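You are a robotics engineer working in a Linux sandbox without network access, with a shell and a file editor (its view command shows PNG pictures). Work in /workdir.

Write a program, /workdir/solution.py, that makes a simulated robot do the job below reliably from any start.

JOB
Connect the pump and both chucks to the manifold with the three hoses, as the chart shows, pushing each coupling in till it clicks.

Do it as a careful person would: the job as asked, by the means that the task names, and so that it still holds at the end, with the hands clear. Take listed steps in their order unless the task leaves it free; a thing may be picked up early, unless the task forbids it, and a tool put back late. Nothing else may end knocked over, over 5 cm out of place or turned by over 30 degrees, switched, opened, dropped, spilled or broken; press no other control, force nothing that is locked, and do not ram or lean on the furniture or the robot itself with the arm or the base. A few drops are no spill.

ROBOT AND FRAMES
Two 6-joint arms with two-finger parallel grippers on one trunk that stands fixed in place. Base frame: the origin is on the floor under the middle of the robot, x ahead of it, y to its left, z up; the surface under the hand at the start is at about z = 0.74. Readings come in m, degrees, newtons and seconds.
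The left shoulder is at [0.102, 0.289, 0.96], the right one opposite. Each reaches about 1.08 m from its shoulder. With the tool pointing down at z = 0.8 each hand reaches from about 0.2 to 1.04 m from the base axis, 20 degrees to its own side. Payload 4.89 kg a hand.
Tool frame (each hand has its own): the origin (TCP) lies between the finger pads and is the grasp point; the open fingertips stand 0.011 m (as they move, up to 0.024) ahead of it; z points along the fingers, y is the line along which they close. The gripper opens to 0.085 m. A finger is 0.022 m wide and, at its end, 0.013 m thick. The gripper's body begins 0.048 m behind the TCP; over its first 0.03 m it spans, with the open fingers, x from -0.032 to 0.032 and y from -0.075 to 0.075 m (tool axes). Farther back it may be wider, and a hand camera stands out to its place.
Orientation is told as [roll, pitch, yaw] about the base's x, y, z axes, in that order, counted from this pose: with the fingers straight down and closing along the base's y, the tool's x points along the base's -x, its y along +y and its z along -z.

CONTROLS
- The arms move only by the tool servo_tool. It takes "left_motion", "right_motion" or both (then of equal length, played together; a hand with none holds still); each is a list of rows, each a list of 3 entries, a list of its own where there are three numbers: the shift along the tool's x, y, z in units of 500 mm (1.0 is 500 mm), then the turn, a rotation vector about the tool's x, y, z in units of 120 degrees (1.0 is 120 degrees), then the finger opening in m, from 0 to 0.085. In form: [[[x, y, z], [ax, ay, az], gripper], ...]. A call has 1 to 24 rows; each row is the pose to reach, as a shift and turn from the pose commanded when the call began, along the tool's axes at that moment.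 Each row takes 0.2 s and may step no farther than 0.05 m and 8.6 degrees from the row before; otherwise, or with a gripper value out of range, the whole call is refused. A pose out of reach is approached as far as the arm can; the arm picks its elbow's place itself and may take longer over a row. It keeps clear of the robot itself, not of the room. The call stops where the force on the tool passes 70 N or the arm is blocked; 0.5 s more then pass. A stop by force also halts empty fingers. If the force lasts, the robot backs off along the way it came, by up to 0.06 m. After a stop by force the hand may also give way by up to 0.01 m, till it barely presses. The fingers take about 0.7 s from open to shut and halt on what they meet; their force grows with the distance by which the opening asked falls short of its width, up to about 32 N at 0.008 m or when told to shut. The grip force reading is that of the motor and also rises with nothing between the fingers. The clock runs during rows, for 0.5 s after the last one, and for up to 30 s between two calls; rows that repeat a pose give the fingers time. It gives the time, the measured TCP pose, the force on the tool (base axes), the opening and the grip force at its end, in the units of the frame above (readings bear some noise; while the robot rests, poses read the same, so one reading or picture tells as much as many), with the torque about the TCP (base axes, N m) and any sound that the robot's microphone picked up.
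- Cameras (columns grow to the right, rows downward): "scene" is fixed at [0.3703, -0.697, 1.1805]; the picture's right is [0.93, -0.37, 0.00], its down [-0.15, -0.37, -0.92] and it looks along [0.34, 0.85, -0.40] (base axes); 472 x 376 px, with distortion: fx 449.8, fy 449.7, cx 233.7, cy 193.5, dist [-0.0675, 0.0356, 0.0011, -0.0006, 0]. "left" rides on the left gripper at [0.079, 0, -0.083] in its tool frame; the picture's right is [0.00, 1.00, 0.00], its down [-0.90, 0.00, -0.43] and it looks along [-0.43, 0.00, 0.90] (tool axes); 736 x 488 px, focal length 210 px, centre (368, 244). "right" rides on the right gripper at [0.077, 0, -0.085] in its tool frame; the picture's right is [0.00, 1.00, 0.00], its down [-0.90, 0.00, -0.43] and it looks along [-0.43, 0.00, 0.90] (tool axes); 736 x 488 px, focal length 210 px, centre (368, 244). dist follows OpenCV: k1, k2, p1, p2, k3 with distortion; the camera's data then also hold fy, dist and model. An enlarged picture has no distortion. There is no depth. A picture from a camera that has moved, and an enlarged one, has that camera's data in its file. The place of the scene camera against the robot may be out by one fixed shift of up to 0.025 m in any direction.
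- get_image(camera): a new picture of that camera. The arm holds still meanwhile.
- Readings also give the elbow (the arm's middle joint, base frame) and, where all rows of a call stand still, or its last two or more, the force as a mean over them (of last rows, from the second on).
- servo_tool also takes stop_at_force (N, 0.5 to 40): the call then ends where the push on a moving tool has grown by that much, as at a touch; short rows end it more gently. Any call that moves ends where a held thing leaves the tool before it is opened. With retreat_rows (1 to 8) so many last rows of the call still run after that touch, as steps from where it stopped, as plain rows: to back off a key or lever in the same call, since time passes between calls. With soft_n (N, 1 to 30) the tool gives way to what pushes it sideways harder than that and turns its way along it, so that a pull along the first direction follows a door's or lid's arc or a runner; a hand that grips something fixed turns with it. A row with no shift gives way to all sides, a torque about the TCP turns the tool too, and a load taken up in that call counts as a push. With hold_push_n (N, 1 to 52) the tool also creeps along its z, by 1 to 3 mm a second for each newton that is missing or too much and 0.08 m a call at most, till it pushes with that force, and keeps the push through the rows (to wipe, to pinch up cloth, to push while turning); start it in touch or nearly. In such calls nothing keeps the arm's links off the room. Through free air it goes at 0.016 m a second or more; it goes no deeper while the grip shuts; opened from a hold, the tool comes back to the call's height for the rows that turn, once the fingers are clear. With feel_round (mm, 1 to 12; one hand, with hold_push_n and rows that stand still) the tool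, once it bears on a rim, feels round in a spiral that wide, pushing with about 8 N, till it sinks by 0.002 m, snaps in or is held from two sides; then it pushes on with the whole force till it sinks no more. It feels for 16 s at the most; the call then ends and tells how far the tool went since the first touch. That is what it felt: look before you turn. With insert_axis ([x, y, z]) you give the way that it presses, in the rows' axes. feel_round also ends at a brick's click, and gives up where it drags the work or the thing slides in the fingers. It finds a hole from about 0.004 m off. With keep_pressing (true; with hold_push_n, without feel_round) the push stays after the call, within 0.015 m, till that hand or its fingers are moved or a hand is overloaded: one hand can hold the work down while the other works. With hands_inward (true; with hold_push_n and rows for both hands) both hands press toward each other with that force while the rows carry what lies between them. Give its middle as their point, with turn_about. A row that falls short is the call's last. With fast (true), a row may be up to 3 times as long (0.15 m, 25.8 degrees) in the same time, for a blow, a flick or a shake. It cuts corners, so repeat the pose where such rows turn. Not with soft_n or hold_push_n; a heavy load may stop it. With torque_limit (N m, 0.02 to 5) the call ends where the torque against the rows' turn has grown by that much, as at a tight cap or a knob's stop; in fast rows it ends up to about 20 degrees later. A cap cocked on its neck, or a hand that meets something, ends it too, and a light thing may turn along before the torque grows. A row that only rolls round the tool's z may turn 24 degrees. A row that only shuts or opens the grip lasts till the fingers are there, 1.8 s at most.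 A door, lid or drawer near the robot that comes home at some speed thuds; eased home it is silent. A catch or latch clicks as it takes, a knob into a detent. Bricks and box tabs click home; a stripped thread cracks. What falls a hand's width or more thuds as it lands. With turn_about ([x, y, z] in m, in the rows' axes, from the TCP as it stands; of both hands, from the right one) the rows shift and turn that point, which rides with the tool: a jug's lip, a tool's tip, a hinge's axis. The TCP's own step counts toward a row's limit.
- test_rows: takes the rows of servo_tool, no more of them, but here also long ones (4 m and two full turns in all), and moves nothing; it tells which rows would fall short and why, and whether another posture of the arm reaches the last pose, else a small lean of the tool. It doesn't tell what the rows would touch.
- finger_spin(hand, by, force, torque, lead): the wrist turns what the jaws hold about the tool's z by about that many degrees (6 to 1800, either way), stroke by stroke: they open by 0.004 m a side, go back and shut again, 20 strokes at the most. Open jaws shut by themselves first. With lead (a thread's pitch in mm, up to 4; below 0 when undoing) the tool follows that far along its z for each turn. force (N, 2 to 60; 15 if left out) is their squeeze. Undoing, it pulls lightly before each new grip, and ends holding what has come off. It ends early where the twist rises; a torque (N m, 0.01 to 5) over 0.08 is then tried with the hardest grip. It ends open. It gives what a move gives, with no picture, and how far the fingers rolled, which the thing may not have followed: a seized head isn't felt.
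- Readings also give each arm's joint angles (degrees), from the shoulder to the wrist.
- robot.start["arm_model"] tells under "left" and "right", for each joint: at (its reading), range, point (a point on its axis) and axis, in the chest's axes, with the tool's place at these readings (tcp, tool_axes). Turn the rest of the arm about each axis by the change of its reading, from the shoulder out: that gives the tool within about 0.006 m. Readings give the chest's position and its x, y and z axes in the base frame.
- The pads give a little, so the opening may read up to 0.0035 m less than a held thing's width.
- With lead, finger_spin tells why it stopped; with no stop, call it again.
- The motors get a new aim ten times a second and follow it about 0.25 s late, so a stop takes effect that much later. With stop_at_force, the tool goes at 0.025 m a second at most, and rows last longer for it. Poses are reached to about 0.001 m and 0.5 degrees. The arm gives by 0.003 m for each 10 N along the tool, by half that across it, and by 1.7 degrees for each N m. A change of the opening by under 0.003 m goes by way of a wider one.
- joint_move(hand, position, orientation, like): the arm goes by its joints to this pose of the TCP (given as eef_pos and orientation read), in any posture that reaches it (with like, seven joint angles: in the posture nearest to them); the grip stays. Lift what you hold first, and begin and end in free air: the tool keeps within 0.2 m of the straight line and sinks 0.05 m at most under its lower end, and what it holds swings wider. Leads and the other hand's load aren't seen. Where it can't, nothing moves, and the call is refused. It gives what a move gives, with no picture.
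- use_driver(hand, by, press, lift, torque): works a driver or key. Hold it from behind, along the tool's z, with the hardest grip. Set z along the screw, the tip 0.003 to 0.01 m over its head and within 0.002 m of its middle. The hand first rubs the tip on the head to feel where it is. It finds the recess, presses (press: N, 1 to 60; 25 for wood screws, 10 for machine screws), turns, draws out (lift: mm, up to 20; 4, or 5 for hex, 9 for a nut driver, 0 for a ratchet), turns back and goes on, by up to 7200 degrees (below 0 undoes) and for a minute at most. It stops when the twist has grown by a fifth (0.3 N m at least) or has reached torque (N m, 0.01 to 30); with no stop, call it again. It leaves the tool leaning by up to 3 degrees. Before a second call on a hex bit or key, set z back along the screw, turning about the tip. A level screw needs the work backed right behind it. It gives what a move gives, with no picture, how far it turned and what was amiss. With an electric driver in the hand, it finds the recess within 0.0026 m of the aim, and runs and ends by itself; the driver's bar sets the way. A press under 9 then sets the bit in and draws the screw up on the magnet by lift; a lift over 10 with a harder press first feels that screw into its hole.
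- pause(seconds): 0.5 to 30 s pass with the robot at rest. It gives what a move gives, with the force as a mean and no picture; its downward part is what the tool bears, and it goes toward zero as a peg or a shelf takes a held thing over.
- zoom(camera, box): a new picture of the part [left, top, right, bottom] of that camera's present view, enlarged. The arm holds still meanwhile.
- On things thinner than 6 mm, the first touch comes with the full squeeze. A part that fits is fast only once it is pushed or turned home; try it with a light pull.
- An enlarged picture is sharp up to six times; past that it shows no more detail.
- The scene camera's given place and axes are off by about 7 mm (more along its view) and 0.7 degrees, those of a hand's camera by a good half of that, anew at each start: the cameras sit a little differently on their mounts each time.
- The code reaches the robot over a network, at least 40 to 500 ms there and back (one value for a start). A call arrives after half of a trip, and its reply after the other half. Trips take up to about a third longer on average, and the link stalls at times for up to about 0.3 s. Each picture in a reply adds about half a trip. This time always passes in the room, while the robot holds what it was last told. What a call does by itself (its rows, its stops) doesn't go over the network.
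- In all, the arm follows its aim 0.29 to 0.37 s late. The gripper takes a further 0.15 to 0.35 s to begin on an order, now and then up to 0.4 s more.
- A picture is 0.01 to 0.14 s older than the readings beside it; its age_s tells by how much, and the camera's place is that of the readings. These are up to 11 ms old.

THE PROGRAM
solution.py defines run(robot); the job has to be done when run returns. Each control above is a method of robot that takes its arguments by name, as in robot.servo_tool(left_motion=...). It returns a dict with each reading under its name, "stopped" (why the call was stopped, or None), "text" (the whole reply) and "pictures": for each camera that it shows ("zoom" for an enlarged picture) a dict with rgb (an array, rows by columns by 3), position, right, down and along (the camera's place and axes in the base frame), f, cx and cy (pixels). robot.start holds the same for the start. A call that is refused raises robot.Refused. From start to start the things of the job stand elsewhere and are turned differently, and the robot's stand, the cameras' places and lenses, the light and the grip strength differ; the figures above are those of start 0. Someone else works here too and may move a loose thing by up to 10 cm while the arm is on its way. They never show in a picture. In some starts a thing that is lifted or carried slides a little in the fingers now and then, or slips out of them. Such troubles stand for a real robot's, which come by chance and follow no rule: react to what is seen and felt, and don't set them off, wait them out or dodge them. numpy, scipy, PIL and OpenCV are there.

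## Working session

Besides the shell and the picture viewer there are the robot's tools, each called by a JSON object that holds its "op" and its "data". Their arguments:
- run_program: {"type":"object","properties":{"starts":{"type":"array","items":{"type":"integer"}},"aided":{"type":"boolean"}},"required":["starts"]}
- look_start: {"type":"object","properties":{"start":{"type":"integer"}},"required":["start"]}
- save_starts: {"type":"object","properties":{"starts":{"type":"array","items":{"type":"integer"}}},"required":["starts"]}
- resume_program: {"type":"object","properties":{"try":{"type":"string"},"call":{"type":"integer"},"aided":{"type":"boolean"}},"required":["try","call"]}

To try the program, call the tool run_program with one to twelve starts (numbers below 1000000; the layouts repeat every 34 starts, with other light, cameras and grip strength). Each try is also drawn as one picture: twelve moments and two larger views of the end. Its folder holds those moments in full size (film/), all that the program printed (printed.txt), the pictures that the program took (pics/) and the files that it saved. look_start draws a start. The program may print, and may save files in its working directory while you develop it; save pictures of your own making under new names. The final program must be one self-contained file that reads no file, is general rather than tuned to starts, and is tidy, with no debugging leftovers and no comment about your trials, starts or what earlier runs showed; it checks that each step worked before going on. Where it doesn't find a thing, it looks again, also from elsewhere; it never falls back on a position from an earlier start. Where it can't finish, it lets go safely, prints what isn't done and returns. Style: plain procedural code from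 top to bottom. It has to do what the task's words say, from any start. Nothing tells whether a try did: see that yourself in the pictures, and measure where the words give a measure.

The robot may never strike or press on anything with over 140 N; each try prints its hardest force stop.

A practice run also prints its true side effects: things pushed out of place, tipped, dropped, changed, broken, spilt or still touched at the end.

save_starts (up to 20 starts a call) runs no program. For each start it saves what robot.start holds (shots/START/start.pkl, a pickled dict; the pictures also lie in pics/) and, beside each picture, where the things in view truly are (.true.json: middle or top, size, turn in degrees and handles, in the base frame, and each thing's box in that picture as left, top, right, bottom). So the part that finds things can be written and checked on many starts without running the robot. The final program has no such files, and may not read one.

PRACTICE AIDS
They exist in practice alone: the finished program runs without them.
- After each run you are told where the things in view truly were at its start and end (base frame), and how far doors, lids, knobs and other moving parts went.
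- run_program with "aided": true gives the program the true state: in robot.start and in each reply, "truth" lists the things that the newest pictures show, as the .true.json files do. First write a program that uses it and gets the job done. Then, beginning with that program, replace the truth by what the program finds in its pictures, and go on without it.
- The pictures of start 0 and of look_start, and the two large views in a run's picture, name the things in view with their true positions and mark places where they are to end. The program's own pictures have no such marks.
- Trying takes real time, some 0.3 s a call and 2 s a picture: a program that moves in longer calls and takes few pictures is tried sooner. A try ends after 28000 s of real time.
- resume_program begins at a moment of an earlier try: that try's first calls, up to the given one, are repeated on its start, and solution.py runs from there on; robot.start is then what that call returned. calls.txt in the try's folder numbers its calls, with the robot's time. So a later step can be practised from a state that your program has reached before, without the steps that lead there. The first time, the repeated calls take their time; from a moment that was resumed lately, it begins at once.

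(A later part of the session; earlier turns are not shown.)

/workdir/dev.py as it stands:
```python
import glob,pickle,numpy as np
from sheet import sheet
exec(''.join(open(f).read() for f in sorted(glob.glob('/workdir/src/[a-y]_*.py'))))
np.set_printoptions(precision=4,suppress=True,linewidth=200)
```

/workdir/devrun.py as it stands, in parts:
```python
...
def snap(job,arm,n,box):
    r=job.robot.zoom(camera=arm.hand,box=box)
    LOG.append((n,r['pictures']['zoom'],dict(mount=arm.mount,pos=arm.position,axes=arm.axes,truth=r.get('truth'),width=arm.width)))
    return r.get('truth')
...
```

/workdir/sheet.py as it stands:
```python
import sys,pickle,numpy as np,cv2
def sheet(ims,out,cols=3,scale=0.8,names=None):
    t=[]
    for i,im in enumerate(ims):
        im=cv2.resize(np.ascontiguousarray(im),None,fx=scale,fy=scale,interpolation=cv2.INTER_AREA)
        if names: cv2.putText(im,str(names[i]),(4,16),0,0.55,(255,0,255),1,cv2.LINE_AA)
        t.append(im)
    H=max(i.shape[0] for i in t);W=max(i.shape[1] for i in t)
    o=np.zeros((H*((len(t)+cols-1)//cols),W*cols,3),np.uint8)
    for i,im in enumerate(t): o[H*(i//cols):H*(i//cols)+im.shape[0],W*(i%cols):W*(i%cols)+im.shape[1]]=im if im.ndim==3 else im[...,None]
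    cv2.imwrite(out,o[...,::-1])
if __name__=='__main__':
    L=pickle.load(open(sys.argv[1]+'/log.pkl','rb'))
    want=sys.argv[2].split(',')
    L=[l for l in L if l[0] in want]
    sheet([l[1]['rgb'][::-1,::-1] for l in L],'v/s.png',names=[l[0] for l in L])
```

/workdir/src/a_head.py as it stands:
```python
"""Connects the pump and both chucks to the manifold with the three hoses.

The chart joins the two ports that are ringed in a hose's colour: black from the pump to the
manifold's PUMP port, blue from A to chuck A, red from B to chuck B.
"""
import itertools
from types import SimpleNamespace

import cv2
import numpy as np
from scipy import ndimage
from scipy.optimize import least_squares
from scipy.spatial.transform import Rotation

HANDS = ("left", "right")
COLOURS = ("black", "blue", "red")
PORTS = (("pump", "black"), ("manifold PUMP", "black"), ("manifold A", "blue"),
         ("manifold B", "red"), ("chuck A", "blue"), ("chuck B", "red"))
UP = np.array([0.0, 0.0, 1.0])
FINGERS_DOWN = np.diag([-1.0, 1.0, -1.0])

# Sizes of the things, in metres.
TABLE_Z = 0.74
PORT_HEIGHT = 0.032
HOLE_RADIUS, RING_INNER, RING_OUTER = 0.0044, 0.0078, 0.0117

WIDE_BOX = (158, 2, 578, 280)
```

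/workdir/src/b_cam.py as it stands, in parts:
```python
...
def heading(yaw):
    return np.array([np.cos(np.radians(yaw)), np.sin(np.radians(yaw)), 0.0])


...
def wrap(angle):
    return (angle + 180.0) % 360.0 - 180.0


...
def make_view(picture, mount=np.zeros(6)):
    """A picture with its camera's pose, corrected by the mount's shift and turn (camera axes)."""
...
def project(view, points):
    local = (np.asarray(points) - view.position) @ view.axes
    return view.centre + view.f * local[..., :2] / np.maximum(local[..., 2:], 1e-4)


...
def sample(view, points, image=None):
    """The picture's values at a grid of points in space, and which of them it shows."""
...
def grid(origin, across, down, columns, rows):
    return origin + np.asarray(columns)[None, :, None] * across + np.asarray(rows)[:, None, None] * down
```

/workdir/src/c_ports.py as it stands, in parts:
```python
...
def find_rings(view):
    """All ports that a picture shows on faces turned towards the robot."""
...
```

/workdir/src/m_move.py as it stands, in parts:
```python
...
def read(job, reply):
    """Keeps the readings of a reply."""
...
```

View /workdir/v/s.png

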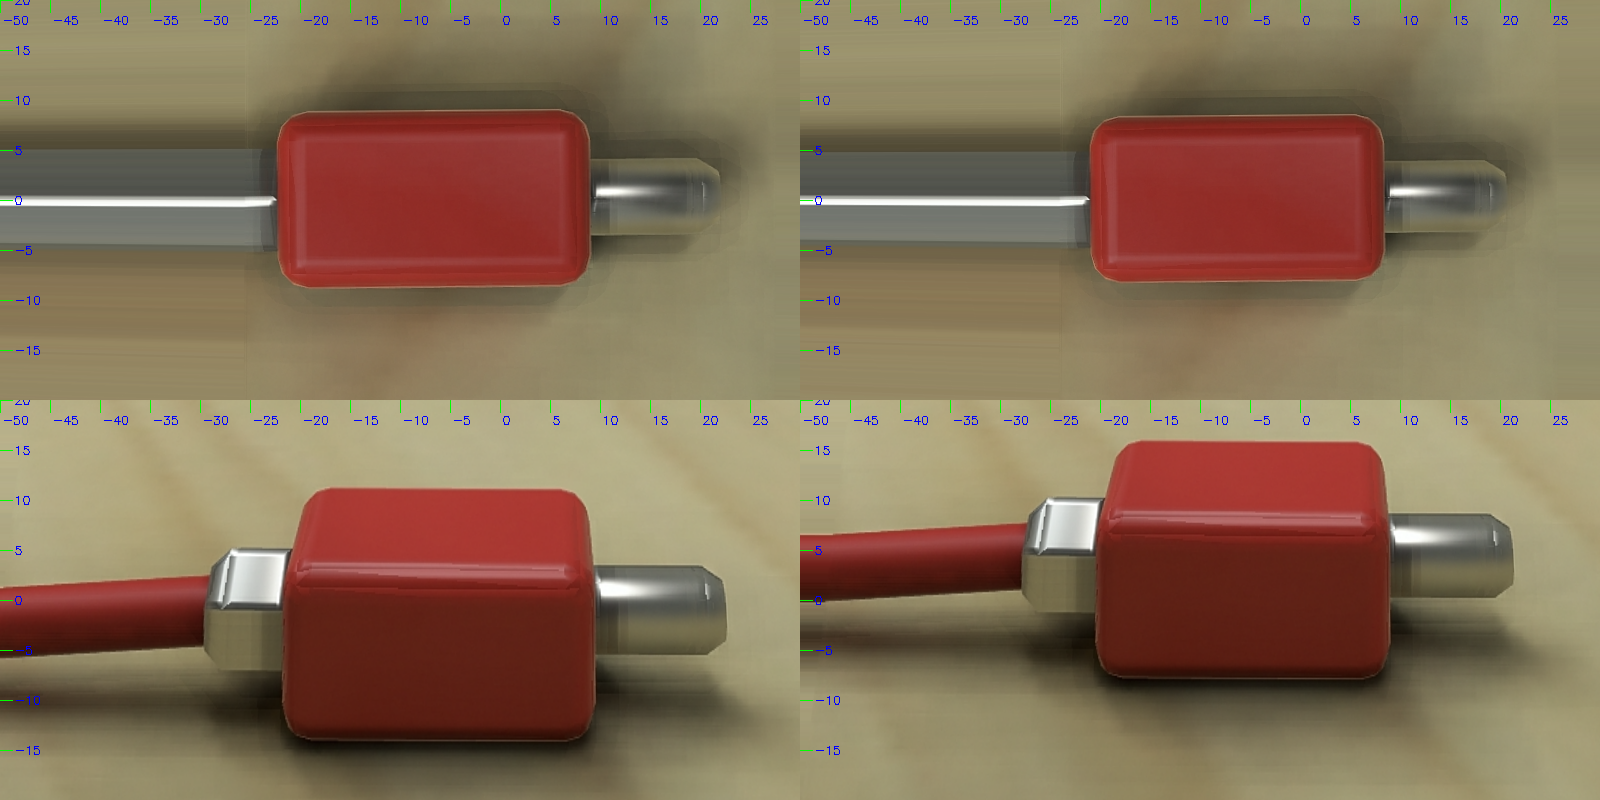

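```bash
cd /workdir; cat > t5.py <<'EOF'
from dev import *
L=pickle.load(open('runs/006_start0/log.pkl','rb'))
M={'left':np.array([7,7.9,-1.5,-5.1,0.2,-4.3])*1e-3,'right':np.array([0.9,-0.1,-0.3,0.3,-2.2,-0.8])*1e-3}
def g(im,y0,z0,k):
    im=np.ascontiguousarray(im.astype(np.uint8))
    for i in range(0,im.shape[1],20*k): cv2.line(im,(i,0),(i,10),(0,255,0)); cv2.putText(im,str(y0-i//k),(i+1,20),0,0.35,(255,0,255))
    for i in range(0,im.shape[0],10*k): cv2.line(im,(0,i),(10,i),(0,255,0)); cv2.putText(im,str(z0-i//k),(11,i+4),0,0.35,(255,0,255))
    return im
ims=[];k=2
for i,y0 in ((0,420),(6,160)):
    v=make_view(L[i][1],M[L[i][0]])
    im,_=sample(v,grid(np.array([0.8208,y0*1e-3,0.84]),-heading(90),-UP,np.arange(420*k)*1e-3/k,np.arange(110*k)*1e-3/k)); ims.append(g(im,y0,100,k))
for i,y0,z in ((0,420,0.815),(6,160,0.797)):
    v=make_view(L[i][1],M[L[i][0]])
    im,_=sample(v,grid(np.array([0.8208+0.13,y0*1e-3,z]),-heading(90),-heading(0),np.arange(420*k)*1e-3/k,np.arange(150*k)*1e-3/k)); ims.append(g(im,y0,130,k))
sheet(ims,'v/s.png',cols=2,scale=1)
import json
F={c:[] for c in COLOURS}
for n in range(20):
    s=pickle.load(open(f'shots/{n}/start.pkl','rb'))
    for h in HANDS:
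        v=make_view(s['pictures'][h])
        im,sh=sample(v,grid(np.array([0.6,v.position[1],0.74]),heading(90),heading(0),np.arange(-0.2,0.2,0.004),np.arange(0,0.15,0.004)))
        wood=np.median(im.reshape(-1,3),0); F.setdefault('wood',[]).append(wood)
print(np.percentile(F['wood'],[0,50,100],axis=0), np.percentile([np.log(w[0]/w[1]) for w in F['wood']],[0,50,100]),np.percentile([np.log(w[2]/w[0]) for w in F['wood']],[0,50,100]))
EOF
python3 t5.py
```

```text
[[138.1577 133.9951  99.252 ]
 [207.896  192.9797 136.4761]
 [245.792  231.5938 173.6411]] [0.0158 0.0751 0.1601] [-0.5364 -0.4044 -0.2682]
```

View /workdir/v/s.png

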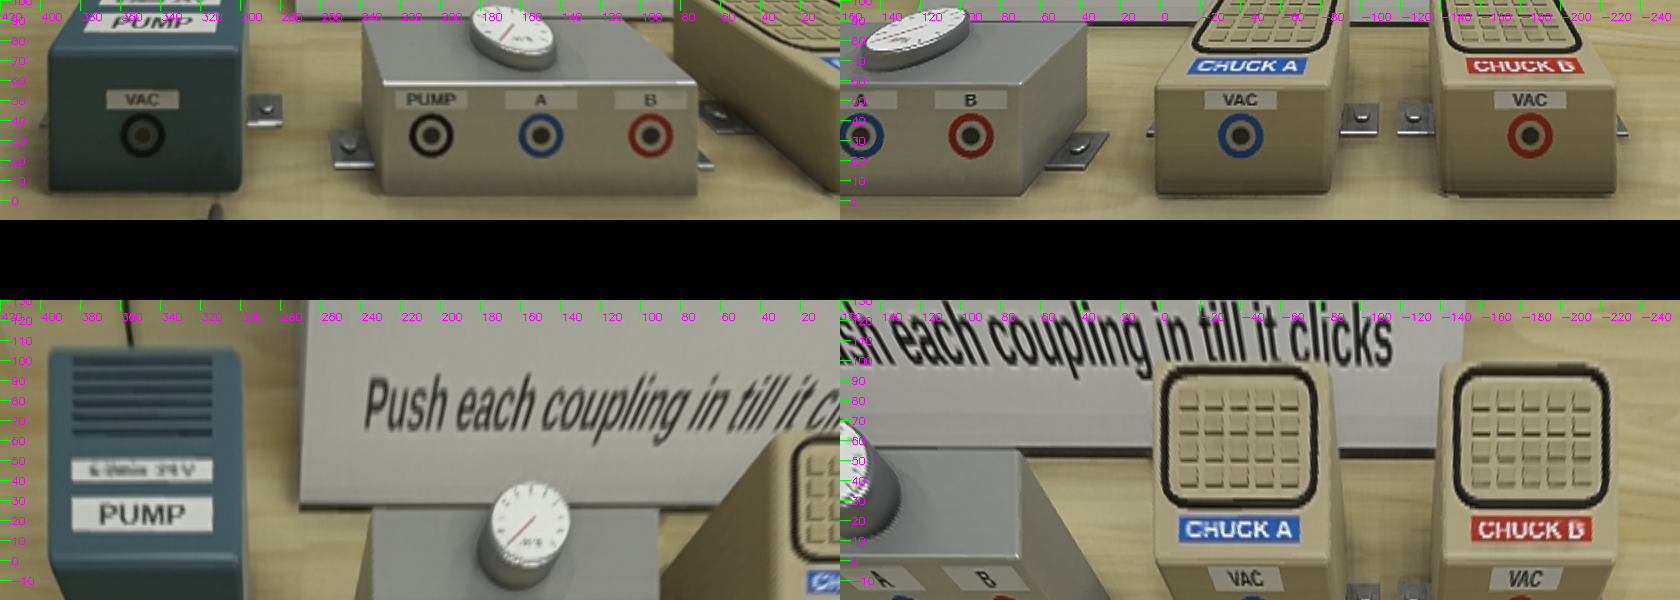

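```bash
cd /workdir; python3 - <<'EOF'
s=open('src/a_head.py').read()
s=s.replace('''
WIDE_BOX''','''BODY_HALF, BODY_ROUNDING = np.array([0.015, 0.0085, 0.0085]), 0.0025
NIPPLE_TIP, HOSE_START = 0.028, 0.023  # ahead of and behind the middle of a coupling's body
HOSE_RADIUS, HOSE_LENGTH = 0.003, 0.42
# The port in the middle of each device's face, and the device's half width, depth and height.
DEVICES = ((0, 0.049, 0.110, 0.079), (2, 0.079, 0.056, 0.060), (4, 0.044, 0.099, 0.059), (5, 0.044, 0.099, 0.059))

WIDE_BOX''')
open('src/a_head.py','w').write(s)
EOF
cat > src/d_coupling.py <<'EOF'


# ---------------------------------------------------------------- seeing the hoses and couplings

def ramp(value, low, high):
    return np.clip((value - low) / (high - low), 0.0, 1.0)


def add_colour_maps(view):
    """Gives the view a map from 0 to 1 for each hose colour, judged against the table's wood."""
    rgb = cv2.GaussianBlur(view.rgb.astype(np.float32), (0, 0), 0.6) + 10.0
    red, green, blue = np.moveaxis(rgb, -1, 0)
    woody = (red > 1.12 * blue) & (red < 1.3 * green) & (green < 1.1 * red) & (green > 60)
    wood = np.percentile(rgb[woody], 65, axis=0) if woody.sum() > 500 else np.array([200.0, 185.0, 135.0])
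    red, green, blue = np.moveaxis(rgb / wood.astype(np.float32), -1, 0)
    maps = {"red": ramp((red - green) / (red + green), 0.06, 0.40),
            "blue": ramp((blue - red) / (blue + red), 0.20, 0.56)}
    maps["black"] = (ramp(np.maximum(red, green), 0.66, 0.30) * ramp((blue - red) / (blue + red), 0.0, 0.07)
                     * (1.0 - ramp(maps["blue"], 0.2, 0.6)) * (1.0 - maps["red"]))
    view.maps = maps
    return view


def device_corners(job, margin):
    """The eight corners of each device, grown by the margin."""
    side = np.cross(UP, job.inward)
    return [np.array([job.ports[index].middle + along * job.inward + across * side + (up - PORT_HEIGHT) * UP
                      for along in (-margin, depth + margin) for across in (-half - margin, half + margin)
                      for up in (0.0, height + margin)])
            for index, half, depth, height in DEVICES]


def blank_devices(job, view):
    """Clears the colour maps where the picture shows the devices themselves."""
    keep = np.ones(view.rgb.shape[:2], np.float32)
    for corners in device_corners(job, 0.001):
        if ((corners - view.position) @ view.axes[:, 2]).min() > 0.02:
            cv2.fillConvexPoly(keep, cv2.convexHull(np.round(project(view, corners)).astype(np.int32)), 0.0)
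    view.maps = {colour: values * keep for colour, values in view.maps.items()}
    return view


def coupling_axes(poses):
    """A coupling's pose is its body's middle, then yaw, nose-up pitch and roll in degrees."""
    angles = np.asarray(poses)[..., [5, 4, 3]] * [1.0, -1.0, 1.0]
    return Rotation.from_euler("xyz", angles, degrees=True).as_matrix()


def outline(eyes):
    """The outline of a coupling's colour as seen from each eye: points, outward normals, weights."""
    core = BODY_HALF - BODY_ROUNDING
    corners = np.array(list(itertools.product((-1.0, 1.0), repeat=3)))
    points, normals, weights = [], [], []
    for axis, count in enumerate((7, 4, 4)):
        signs = np.repeat(corners[corners[:, axis] > 0], count, 0)
        places = signs * core
        places[:, axis] = np.tile((np.arange(count) + 0.5) / count * 2 - 1, 4) * core[axis]
        signs[:, axis] = 0.0
        rays = places - eyes[:, None]
        across = np.cross(rays / np.linalg.norm(rays, axis=-1, keepdims=True), np.eye(3)[axis])
        length = np.linalg.norm(across, axis=-1) + 1e-9
        agrees = across * signs
        normal = np.abs(across) * signs / length[..., None]
        points.append(places + BODY_ROUNDING * normal)
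        normals.append(normal)
        weights.append(length * 2 * core[axis] / count * ((agrees.min(-1) >= 0) | (agrees.max(-1) <= 0)))
    rays = corners * core - eyes[:, None]
    first = np.cross(rays, [0.01, 1.0, 0.0])
    second = np.cross(rays, first)
    first, second = (way / np.linalg.norm(way, axis=-1, keepdims=True) for way in (first, second))
    for turn in (np.arange(12) + 0.5) * np.pi / 6:
        normal = np.cos(turn) * first + np.sin(turn) * second
        points.append(corners * core + BODY_ROUNDING * normal)
        normals.append(normal)
        weights.append(BODY_ROUNDING * np.pi / 3 * ((normal * corners).min(-1) >= 0))
    points, normals, weights = (np.concatenate(part, 1) for part in (points, normals, weights))
    rays = points - eyes[:, None]
    rays /= np.linalg.norm(rays, axis=-1, keepdims=True)
    weights *= np.linalg.norm(np.cross(rays, np.array([-0.019, 0.0, 0.0]) - points), axis=-1) > 0.0065
    turns = np.arctan2(eyes[:, 2], eyes[:, 1])[:, None] + np.array([-0.5, 0.0, 0.5])
    rim = np.stack([np.full_like(turns, -HOSE_START), HOSE_RADIUS * np.cos(turns), HOSE_RADIUS * np.sin(turns)], -1)
    rays = rim - eyes[:, None]
    forward = np.cross(rays, np.cross([1.0, 0.0, 0.0], rays))
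    forward /= np.linalg.norm(forward, axis=-1, keepdims=True)
    return (np.concatenate([points, rim], 1), np.concatenate([normals, forward], 1),
            np.concatenate([weights, np.full(turns.shape, 0.004)], 1))


def outline_score(view, colour, poses, band):
    """For each pose, the share of the outline that has the colour inside it and not outside."""
    axes = coupling_axes(poses)
    points, normals, weights = outline(np.einsum("nij,ni->nj", axes, view.position - poses[:, :3]))
    turned = axes.transpose(0, 2, 1)
    inner, outer = (sample(view, poses[:, None, :3] + (points + sign * band * normals) @ turned, view.maps[colour])[0]
                    for sign in (-1.0, 1.0))
    return (inner * (1.0 - outer) * weights).sum(1) / weights.sum(1)


def fit_coupling(views, colour, guess, spread, bands, count=300):
    """The pose about guess, within some spread, whose outline suits the views best, and its score."""
    random = np.random.default_rng(0)
    spread = np.asarray(spread, float)
    best, factor = np.array(guess, float), np.diag(spread)
    for band in bands:
        poses = best + random.standard_normal((count, 6)) @ factor
        poses[0] = best
        scores = np.mean([outline_score(view, colour, poses, band) for view in views], 0)
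        merit = scores - 0.004 * (((poses - guess) / (spread + 1e-9)) ** 2).sum(1)
        order = np.argsort(-merit)
        best, score = poses[order[0]], scores[order[0]]
        leading = poses[order[:count // 12]] - best
        scatter = 0.7 * leading.T @ leading / len(leading) + 0.15 * factor.T @ factor
        free = spread > 0
        factor[np.ix_(free, free)] = np.linalg.cholesky(scatter[np.ix_(free, free)]).T
    return best, float(score)


def hose_behind(view, colour, pose):
    """How plainly a hose of that colour leaves the coupling's rear end."""
    axes = coupling_axes(pose)
    points = grid(pose[:3], axes[:, 1], -axes[:, 0], np.arange(-0.006, 0.0061, 0.001), np.arange(0.025, 0.05, 0.002))
    return float(sample(view, points, view.maps[colour])[0].max(1).mean())


def find_couplings(job, view, colour):
    """The loose couplings of one colour in a view from above, as (pose, score), the best first."""
    step, level = 0.0015, job.table + BODY_HALF[2]
    points = grid(np.append(job.row[:2], level + 0.003), np.cross(UP, job.inward), job.inward,
                  np.arange(-0.75, 0.75, step), np.arange(-0.42, 0.1, step))
    values, shown = sample(view, points, view.maps[colour])
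    disc = cv2.getStructuringElement(cv2.MORPH_ELLIPSE, (11, 11)).astype(np.float32)
    filled = cv2.filter2D(values * shown, -1, disc / disc.sum())
    standing_out = filled - cv2.blur(values, (31, 31))
    peaks = (filled > 0.55) & (standing_out > 0.3) & (standing_out == ndimage.maximum_filter(standing_out, 17))
    found = []
    for point in points[peaks][np.argsort(-standing_out[peaks])[:6]]:
        starts = np.array([[point[0], point[1], level, yaw, 0.0, 0.0] for yaw in range(-90, 90, 10)])
        start = starts[outline_score(view, colour, starts, 0.004).argmax()]
        pose, _ = fit_coupling([view], colour, start, (0.004, 0.004, 0, 25, 0, 0), (0.004, 0.003, 0.002, 0.002), 150)
        pose = max((pose, pose + [0, 0, 0, 180, 0, 0]), key=lambda way: hose_behind(view, colour, way))
        pose, score = fit_coupling([view], colour, pose, (0.002, 0.002, 0, 6, 0, 0), (0.002, 0.0015, 0.0015), 120)
        pose[3] = wrap(pose[3])
        if score > 0.3:
            found.append((pose, score + 0.3 * hose_behind(view, colour, pose)))
    return sorted(found, key=lambda item: -item[1])
EOF
cat > t6.py <<'EOF'
from dev import *
import json,time
def truths(n):
    T={}
    for c in ['scene','left','right']:
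        for t in json.load(open(f'shots/{n}/pics/000_{c}.true.json'))['things']:
            if 'coupling' in t['name']: T[tuple(t['centre'])]=t
    return [(t['name'].split()[0],np.array(t['centre'])-0.0065*heading(t['yaw']+90),t['yaw']+90) for t in T.values()]
def fakejob(front):
    R=[r for r in find_rings(front)]
    m=max(R,key=lambda r:r.middle[1]).middle
    job=SimpleNamespace(inward=heading(0),table=0.74)
    job.ports=[SimpleNamespace(middle=np.array([m[0]-0.004,m[1]-d,0.772])) for d in (0,0.145,0.2,0.255,0.39,0.535)]
    job.row=np.mean([p.middle for p in job.ports],0)
    return job
if __name__=='__main__':
  ims=[]
  for n in (0,1,3,4,6,7,8,9,10,12,14,17):
    L={k:c for k,c,s in pickle.load(open(f'runs/005_start{n}/log.pkl','rb'))}
    job=fakejob(make_view(L['front_left'])); T=truths(n)
    out=[];t0=time.time()
    for h in HANDS:
        v=blank_devices(job,add_colour_maps(make_view(L['top_'+h])))
        if n in (4,9,14): ims.append((np.dstack([v.maps['red'],v.maps['black'],v.maps['blue']])*255).astype(np.uint8)[::-1,::-1])
        for c in COLOURS:
            for pose,s in find_couplings(job,v,c):
                t=min((t for t in T if t[0]==c),key=lambda t:np.linalg.norm(t[1]-pose[:3]))
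                d=np.linalg.norm((t[1]-pose[:3])[:2])
                out.append(f'{c[:3]}{s:.2f}'+(f'/{wrap(pose[3]-t[2]):.0f}' if d<0.025 else f'!FALSE{pose[:2].round(2)}'))
    print(n,' '.join(out),'%.1fs'%(time.time()-t0))
  sheet(ims,'v/s.png',cols=3,scale=0.6)
EOF
python3 t6.py
```

```text
0 bla0.94/1 bla0.77/2 blu0.99/-1 blu0.97/-1 bla0.64!FALSE[ 0.9  -0.58] bla0.62!FALSE[ 0.86 -0.58] bla0.62!FALSE[ 0.83 -0.58] blu1.04/0 red1.26/0 red1.19/-0 2.4s
1 bla0.88/-1 blu0.97/-0 blu0.94/-0 blu0.94/-0 bla0.67!FALSE[ 0.87 -0.59] bla0.62!FALSE[ 0.83 -0.59] blu1.09/1 red1.03/2 red0.98/-0 2.1s
3 bla0.79/1 bla0.69/-1 blu1.09/0 blu0.93/-1 red1.08/-0 bla0.67!FALSE[ 0.86 -0.58] bla0.66!FALSE[ 0.9  -0.58] bla0.63!FALSE[ 0.83 -0.58] red1.10/0 red1.08/-0 red1.08/1 2.4s
4 bla1.00/1 bla0.79/-1 blu0.95/-2 blu0.91/-1 red1.08/-1 bla0.65!FALSE[ 0.89 -0.59] bla0.62!FALSE[ 0.85 -0.59] blu1.01/1 red1.06/-0 red1.05/-1 red1.04/1 2.3s
6 bla0.69/5 bla0.68/-4 bla0.65/3 blu1.00/0 blu0.78/-0 red0.94/-0 bla0.66!FALSE[ 0.87 -0.49] bla0.63!FALSE[ 0.78 -0.49] bla0.61!FALSE[ 0.82 -0.49] bla0.49!FALSE[ 0.64 -0.49] blu1.12/0 red1.09/0 red1.02/-2 2.5s
7 bla0.98/1 bla0.83/-1 blu1.07/-1 blu0.96/-2 bla0.68!FALSE[ 0.93 -0.59] bla0.66!FALSE[ 0.89 -0.59] bla0.62!FALSE[ 0.85 -0.59] bla0.61!FALSE[ 0.81 -0.59] blu0.98/1 red1.08/-0 red0.98/1 2.2s
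8 bla0.94/1 blu1.00/0 blu0.81/-1 bla0.69!FALSE[ 0.92 -0.62] blu1.07/0 red1.04/-0 red1.04/-0 red1.03/1 1.8s
9 bla0.75/-1 blu0.76/-2 blu0.76/-2 blu0.99/-0 blu0.85/1 red1.04/1 red0.96/1 1.9s
10 bla1.10/2 blu0.91/-1 blu1.03/0 blu0.98/-0 red1.04/0 red0.94/-0 1.7s
12 bla1.04/1 bla0.66/1 bla0.38!FALSE[0.9  0.58] blu0.75/-1 blu1.08/0 blu1.07/0 red1.02/-1 red0.92/-1 2.1s
14 bla1.06/1 bla0.39!FALSE[0.89 0.58] blu0.44/11 bla0.82/-2 blu1.18/0 blu1.15/1 red1.19/-0 red1.18/-1 2.4s
17 bla0.89/-0 bla0.81/-1 blu0.88/0 blu1.14/-0 blu1.11/-2 red1.17/0 red0.36/-89 2.1s
```

View /workdir/v/s.png

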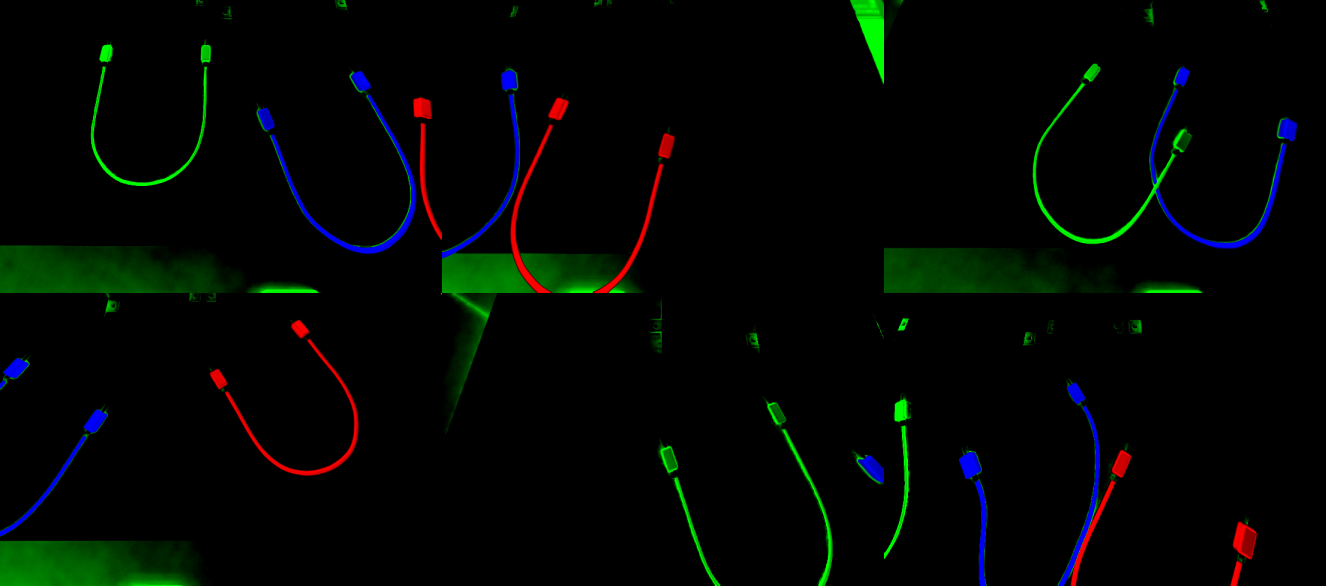

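```bash
cd /workdir; python3 - <<'EOF'
s=open('src/d_coupling.py').read()
a=s.index('def add_colour_maps'); b=s.index('def device_corners')
s=s[:a]+'''def add_colour_maps(view, black_range=(0.85, 0.5)):
    """Gives the view a map from 0 to 1 for each hose colour, judged against the table's wood."""
    rgb = cv2.GaussianBlur(view.rgb.astype(np.float32), (0, 0), 0.6) + 10.0
    red, green, blue = np.moveaxis(rgb, -1, 0)
    woody = (red > 1.2 * blue) & (red < 1.3 * green) & (green < 1.1 * red) & (green > 60)
    wood = np.percentile(rgb[woody], 65, axis=0) if woody.sum() > 500 else np.array([200.0, 185.0, 135.0])
    red, green, blue = np.moveaxis(rgb / wood.astype(np.float32), -1, 0)
    redness, blueness = (red - green) / (red + green), (blue - red) / (blue + red)
    view.maps = {"red": ramp(redness, 0.06, 0.40), "blue": ramp(blueness, 0.20, 0.56)}
    coloured = cv2.dilate(ramp(view.maps["red"] + view.maps["blue"], 0.3, 0.7), np.ones((3, 3), np.uint8))
    view.maps["black"] = ramp(np.maximum(red, green), *black_range) * ramp(blueness, 0.0, 0.08) * (1.0 - coloured)
    view.wood = (np.abs(redness) < 0.06) & (blueness > -0.2) & (blueness < 0.06) & (green > 0.4)
    return view


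'''+s[b:]
a=s.index('def blank_devices'); b=s.index('def coupling_axes')
s=s[:a]+'''def keep_table(job, view):
    """Clears the colour maps where the picture shows the devices or lies off the table."""
    keep = np.zeros(view.rgb.shape[:2], np.float32)
    width = int(0.012 * view.f / (view.position[2] - job.table)) | 1
    kernel = np.ones((width, width), np.uint8)
    wood = cv2.morphologyEx(view.wood.astype(np.uint8), cv2.MORPH_OPEN, np.ones((5, 5), np.uint8))
    patches, count = ndimage.label(cv2.dilate(wood, kernel))
    if count:
        largest = patches == 1 + np.bincount(patches.ravel())[1:].argmax()
        cv2.fillConvexPoly(keep, cv2.convexHull(cv2.findNonZero(wood * largest)), 1.0)
    view.on_table = keep.copy()
    for corners in device_corners(job, 0.001):
        if ((corners - view.position) @ view.axes[:, 2]).min() > 0.02:
            cv2.fillConvexPoly(keep, cv2.convexHull(np.round(project(view, corners)).astype(np.int32)), 0.0)
    view.maps = {colour: values * keep for colour, values in view.maps.items()}
    return view


'''+s[b:]
open('src/d_coupling.py','w').write(s)
EOF
sed -i 's/blank_devices/keep_table/; s/if n in (4,9,14)/if n in (6,9,14)/' t6.py; python3 t6.py
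```

```text
0 bla0.91/2 bla0.74/1 bla0.46!FALSE[0.83 0.23] bla0.33!FALSE[0.85 0.02] blu0.99/-1 blu0.97/-1 blu1.04/0 red1.26/0 red1.19/-0 2.0s
1 bla1.02/1 bla0.86/3 bla0.67!FALSE[0.66 0.17] blu0.97/-0 blu0.94/-0 blu0.94/-0 bla0.50!FALSE[ 0.86 -0.1 ] bla0.39!FALSE[0.84 0.05] blu1.09/1 red1.03/2 red0.98/-0 2.5s
3 bla0.88/-1 bla0.75/1 bla0.37!FALSE[0.86 0.01] bla0.37!FALSE[0.83 0.23] blu1.10/-0 blu0.94/-0 red1.08/-0 red1.11/0 red1.08/-0 red1.08/1 2.4s
4 bla0.97/1 bla0.83!FALSE[0.95 0.29] bla0.76/-1 bla0.69!FALSE[0.94 0.02] bla0.31!FALSE[0.91 0.24] blu0.95/-2 blu0.91/-1 red1.08/-1 bla0.66!FALSE[ 0.95 -0.1 ] blu1.01/1 red1.06/-0 red1.06/-1 red1.05/1 2.7s
6 bla0.70/-1 bla0.70/6 bla0.42!FALSE[0.89 0.13] bla0.37!FALSE[0.9  0.38] blu1.01/0 blu0.78/-0 red0.94/-0 bla0.36!FALSE[ 0.9  -0.01] bla0.31!FALSE[ 0.9  -0.14] blu1.12/0 red1.09/0 red1.02/-2 2.5s
7 bla0.95/3 bla0.80/4 blu1.07/-1 blu0.96/-2 bla0.72!FALSE[ 0.95 -0.09] blu0.98/1 red1.08/-0 red0.98/1 2.0s
8 bla0.98/2 bla0.98/2 bla0.89/-1 blu1.01/0 blu0.81/-1 bla0.41!FALSE[ 0.89 -0.13] blu1.07/0 red1.04/-0 red1.04/-0 red1.03/1 2.5s
9 bla0.91/-0 bla0.81/6 bla0.41!FALSE[0.91 0.17] blu0.76/-2 blu0.76/-2 bla0.87!FALSE[ 0.94 -0.2 ] bla0.80!FALSE[ 0.94 -0.17] bla0.51!FALSE[ 0.91 -0.02] blu0.99/-0 blu0.85/1 red1.04/1 red0.96/1 2.8s
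10 bla1.15/1 bla0.85/2 bla0.64!FALSE[0.69 0.12] bla0.44!FALSE[0.88 0.14] blu0.91/-1 bla0.39!FALSE[ 0.9  -0.21] bla0.36!FALSE[ 0.88 -0.05] bla0.32!FALSE[ 0.9  -0.24] blu1.03/0 blu0.98/-0 red1.04/0 red0.94/-0 2.9s
12 bla1.02/1 bla0.82/2 bla0.62!FALSE[0.87 0.27] bla0.48!FALSE[0.84 0.1 ] blu0.76/-1 bla0.47!FALSE[ 0.87 -0.27] bla0.39!FALSE[ 0.84 -0.09] blu1.08/0 blu1.07/0 red1.02/-1 red0.92/-1 2.8s
14 bla1.05/1 bla0.79/3 bla0.66!FALSE[0.87 0.26] bla0.44!FALSE[0.84 0.1 ] blu0.44/11 bla0.77/2 bla0.44!FALSE[ 0.87 -0.28] bla0.32!FALSE[ 0.84 -0.09] blu1.18/0 blu1.15/1 red1.19/-0 red1.18/-1 2.7s
17 bla1.00/-2 bla0.78/6 bla0.49!FALSE[0.87 0.27] bla0.48!FALSE[0.84 0.1 ] blu0.88/0 bla0.33!FALSE[ 0.84 -0.09] bla0.32!FALSE[0.87 0.14] blu1.14/-0 blu1.11/-2 red1.17/0 red0.36/-89 2.6s
```

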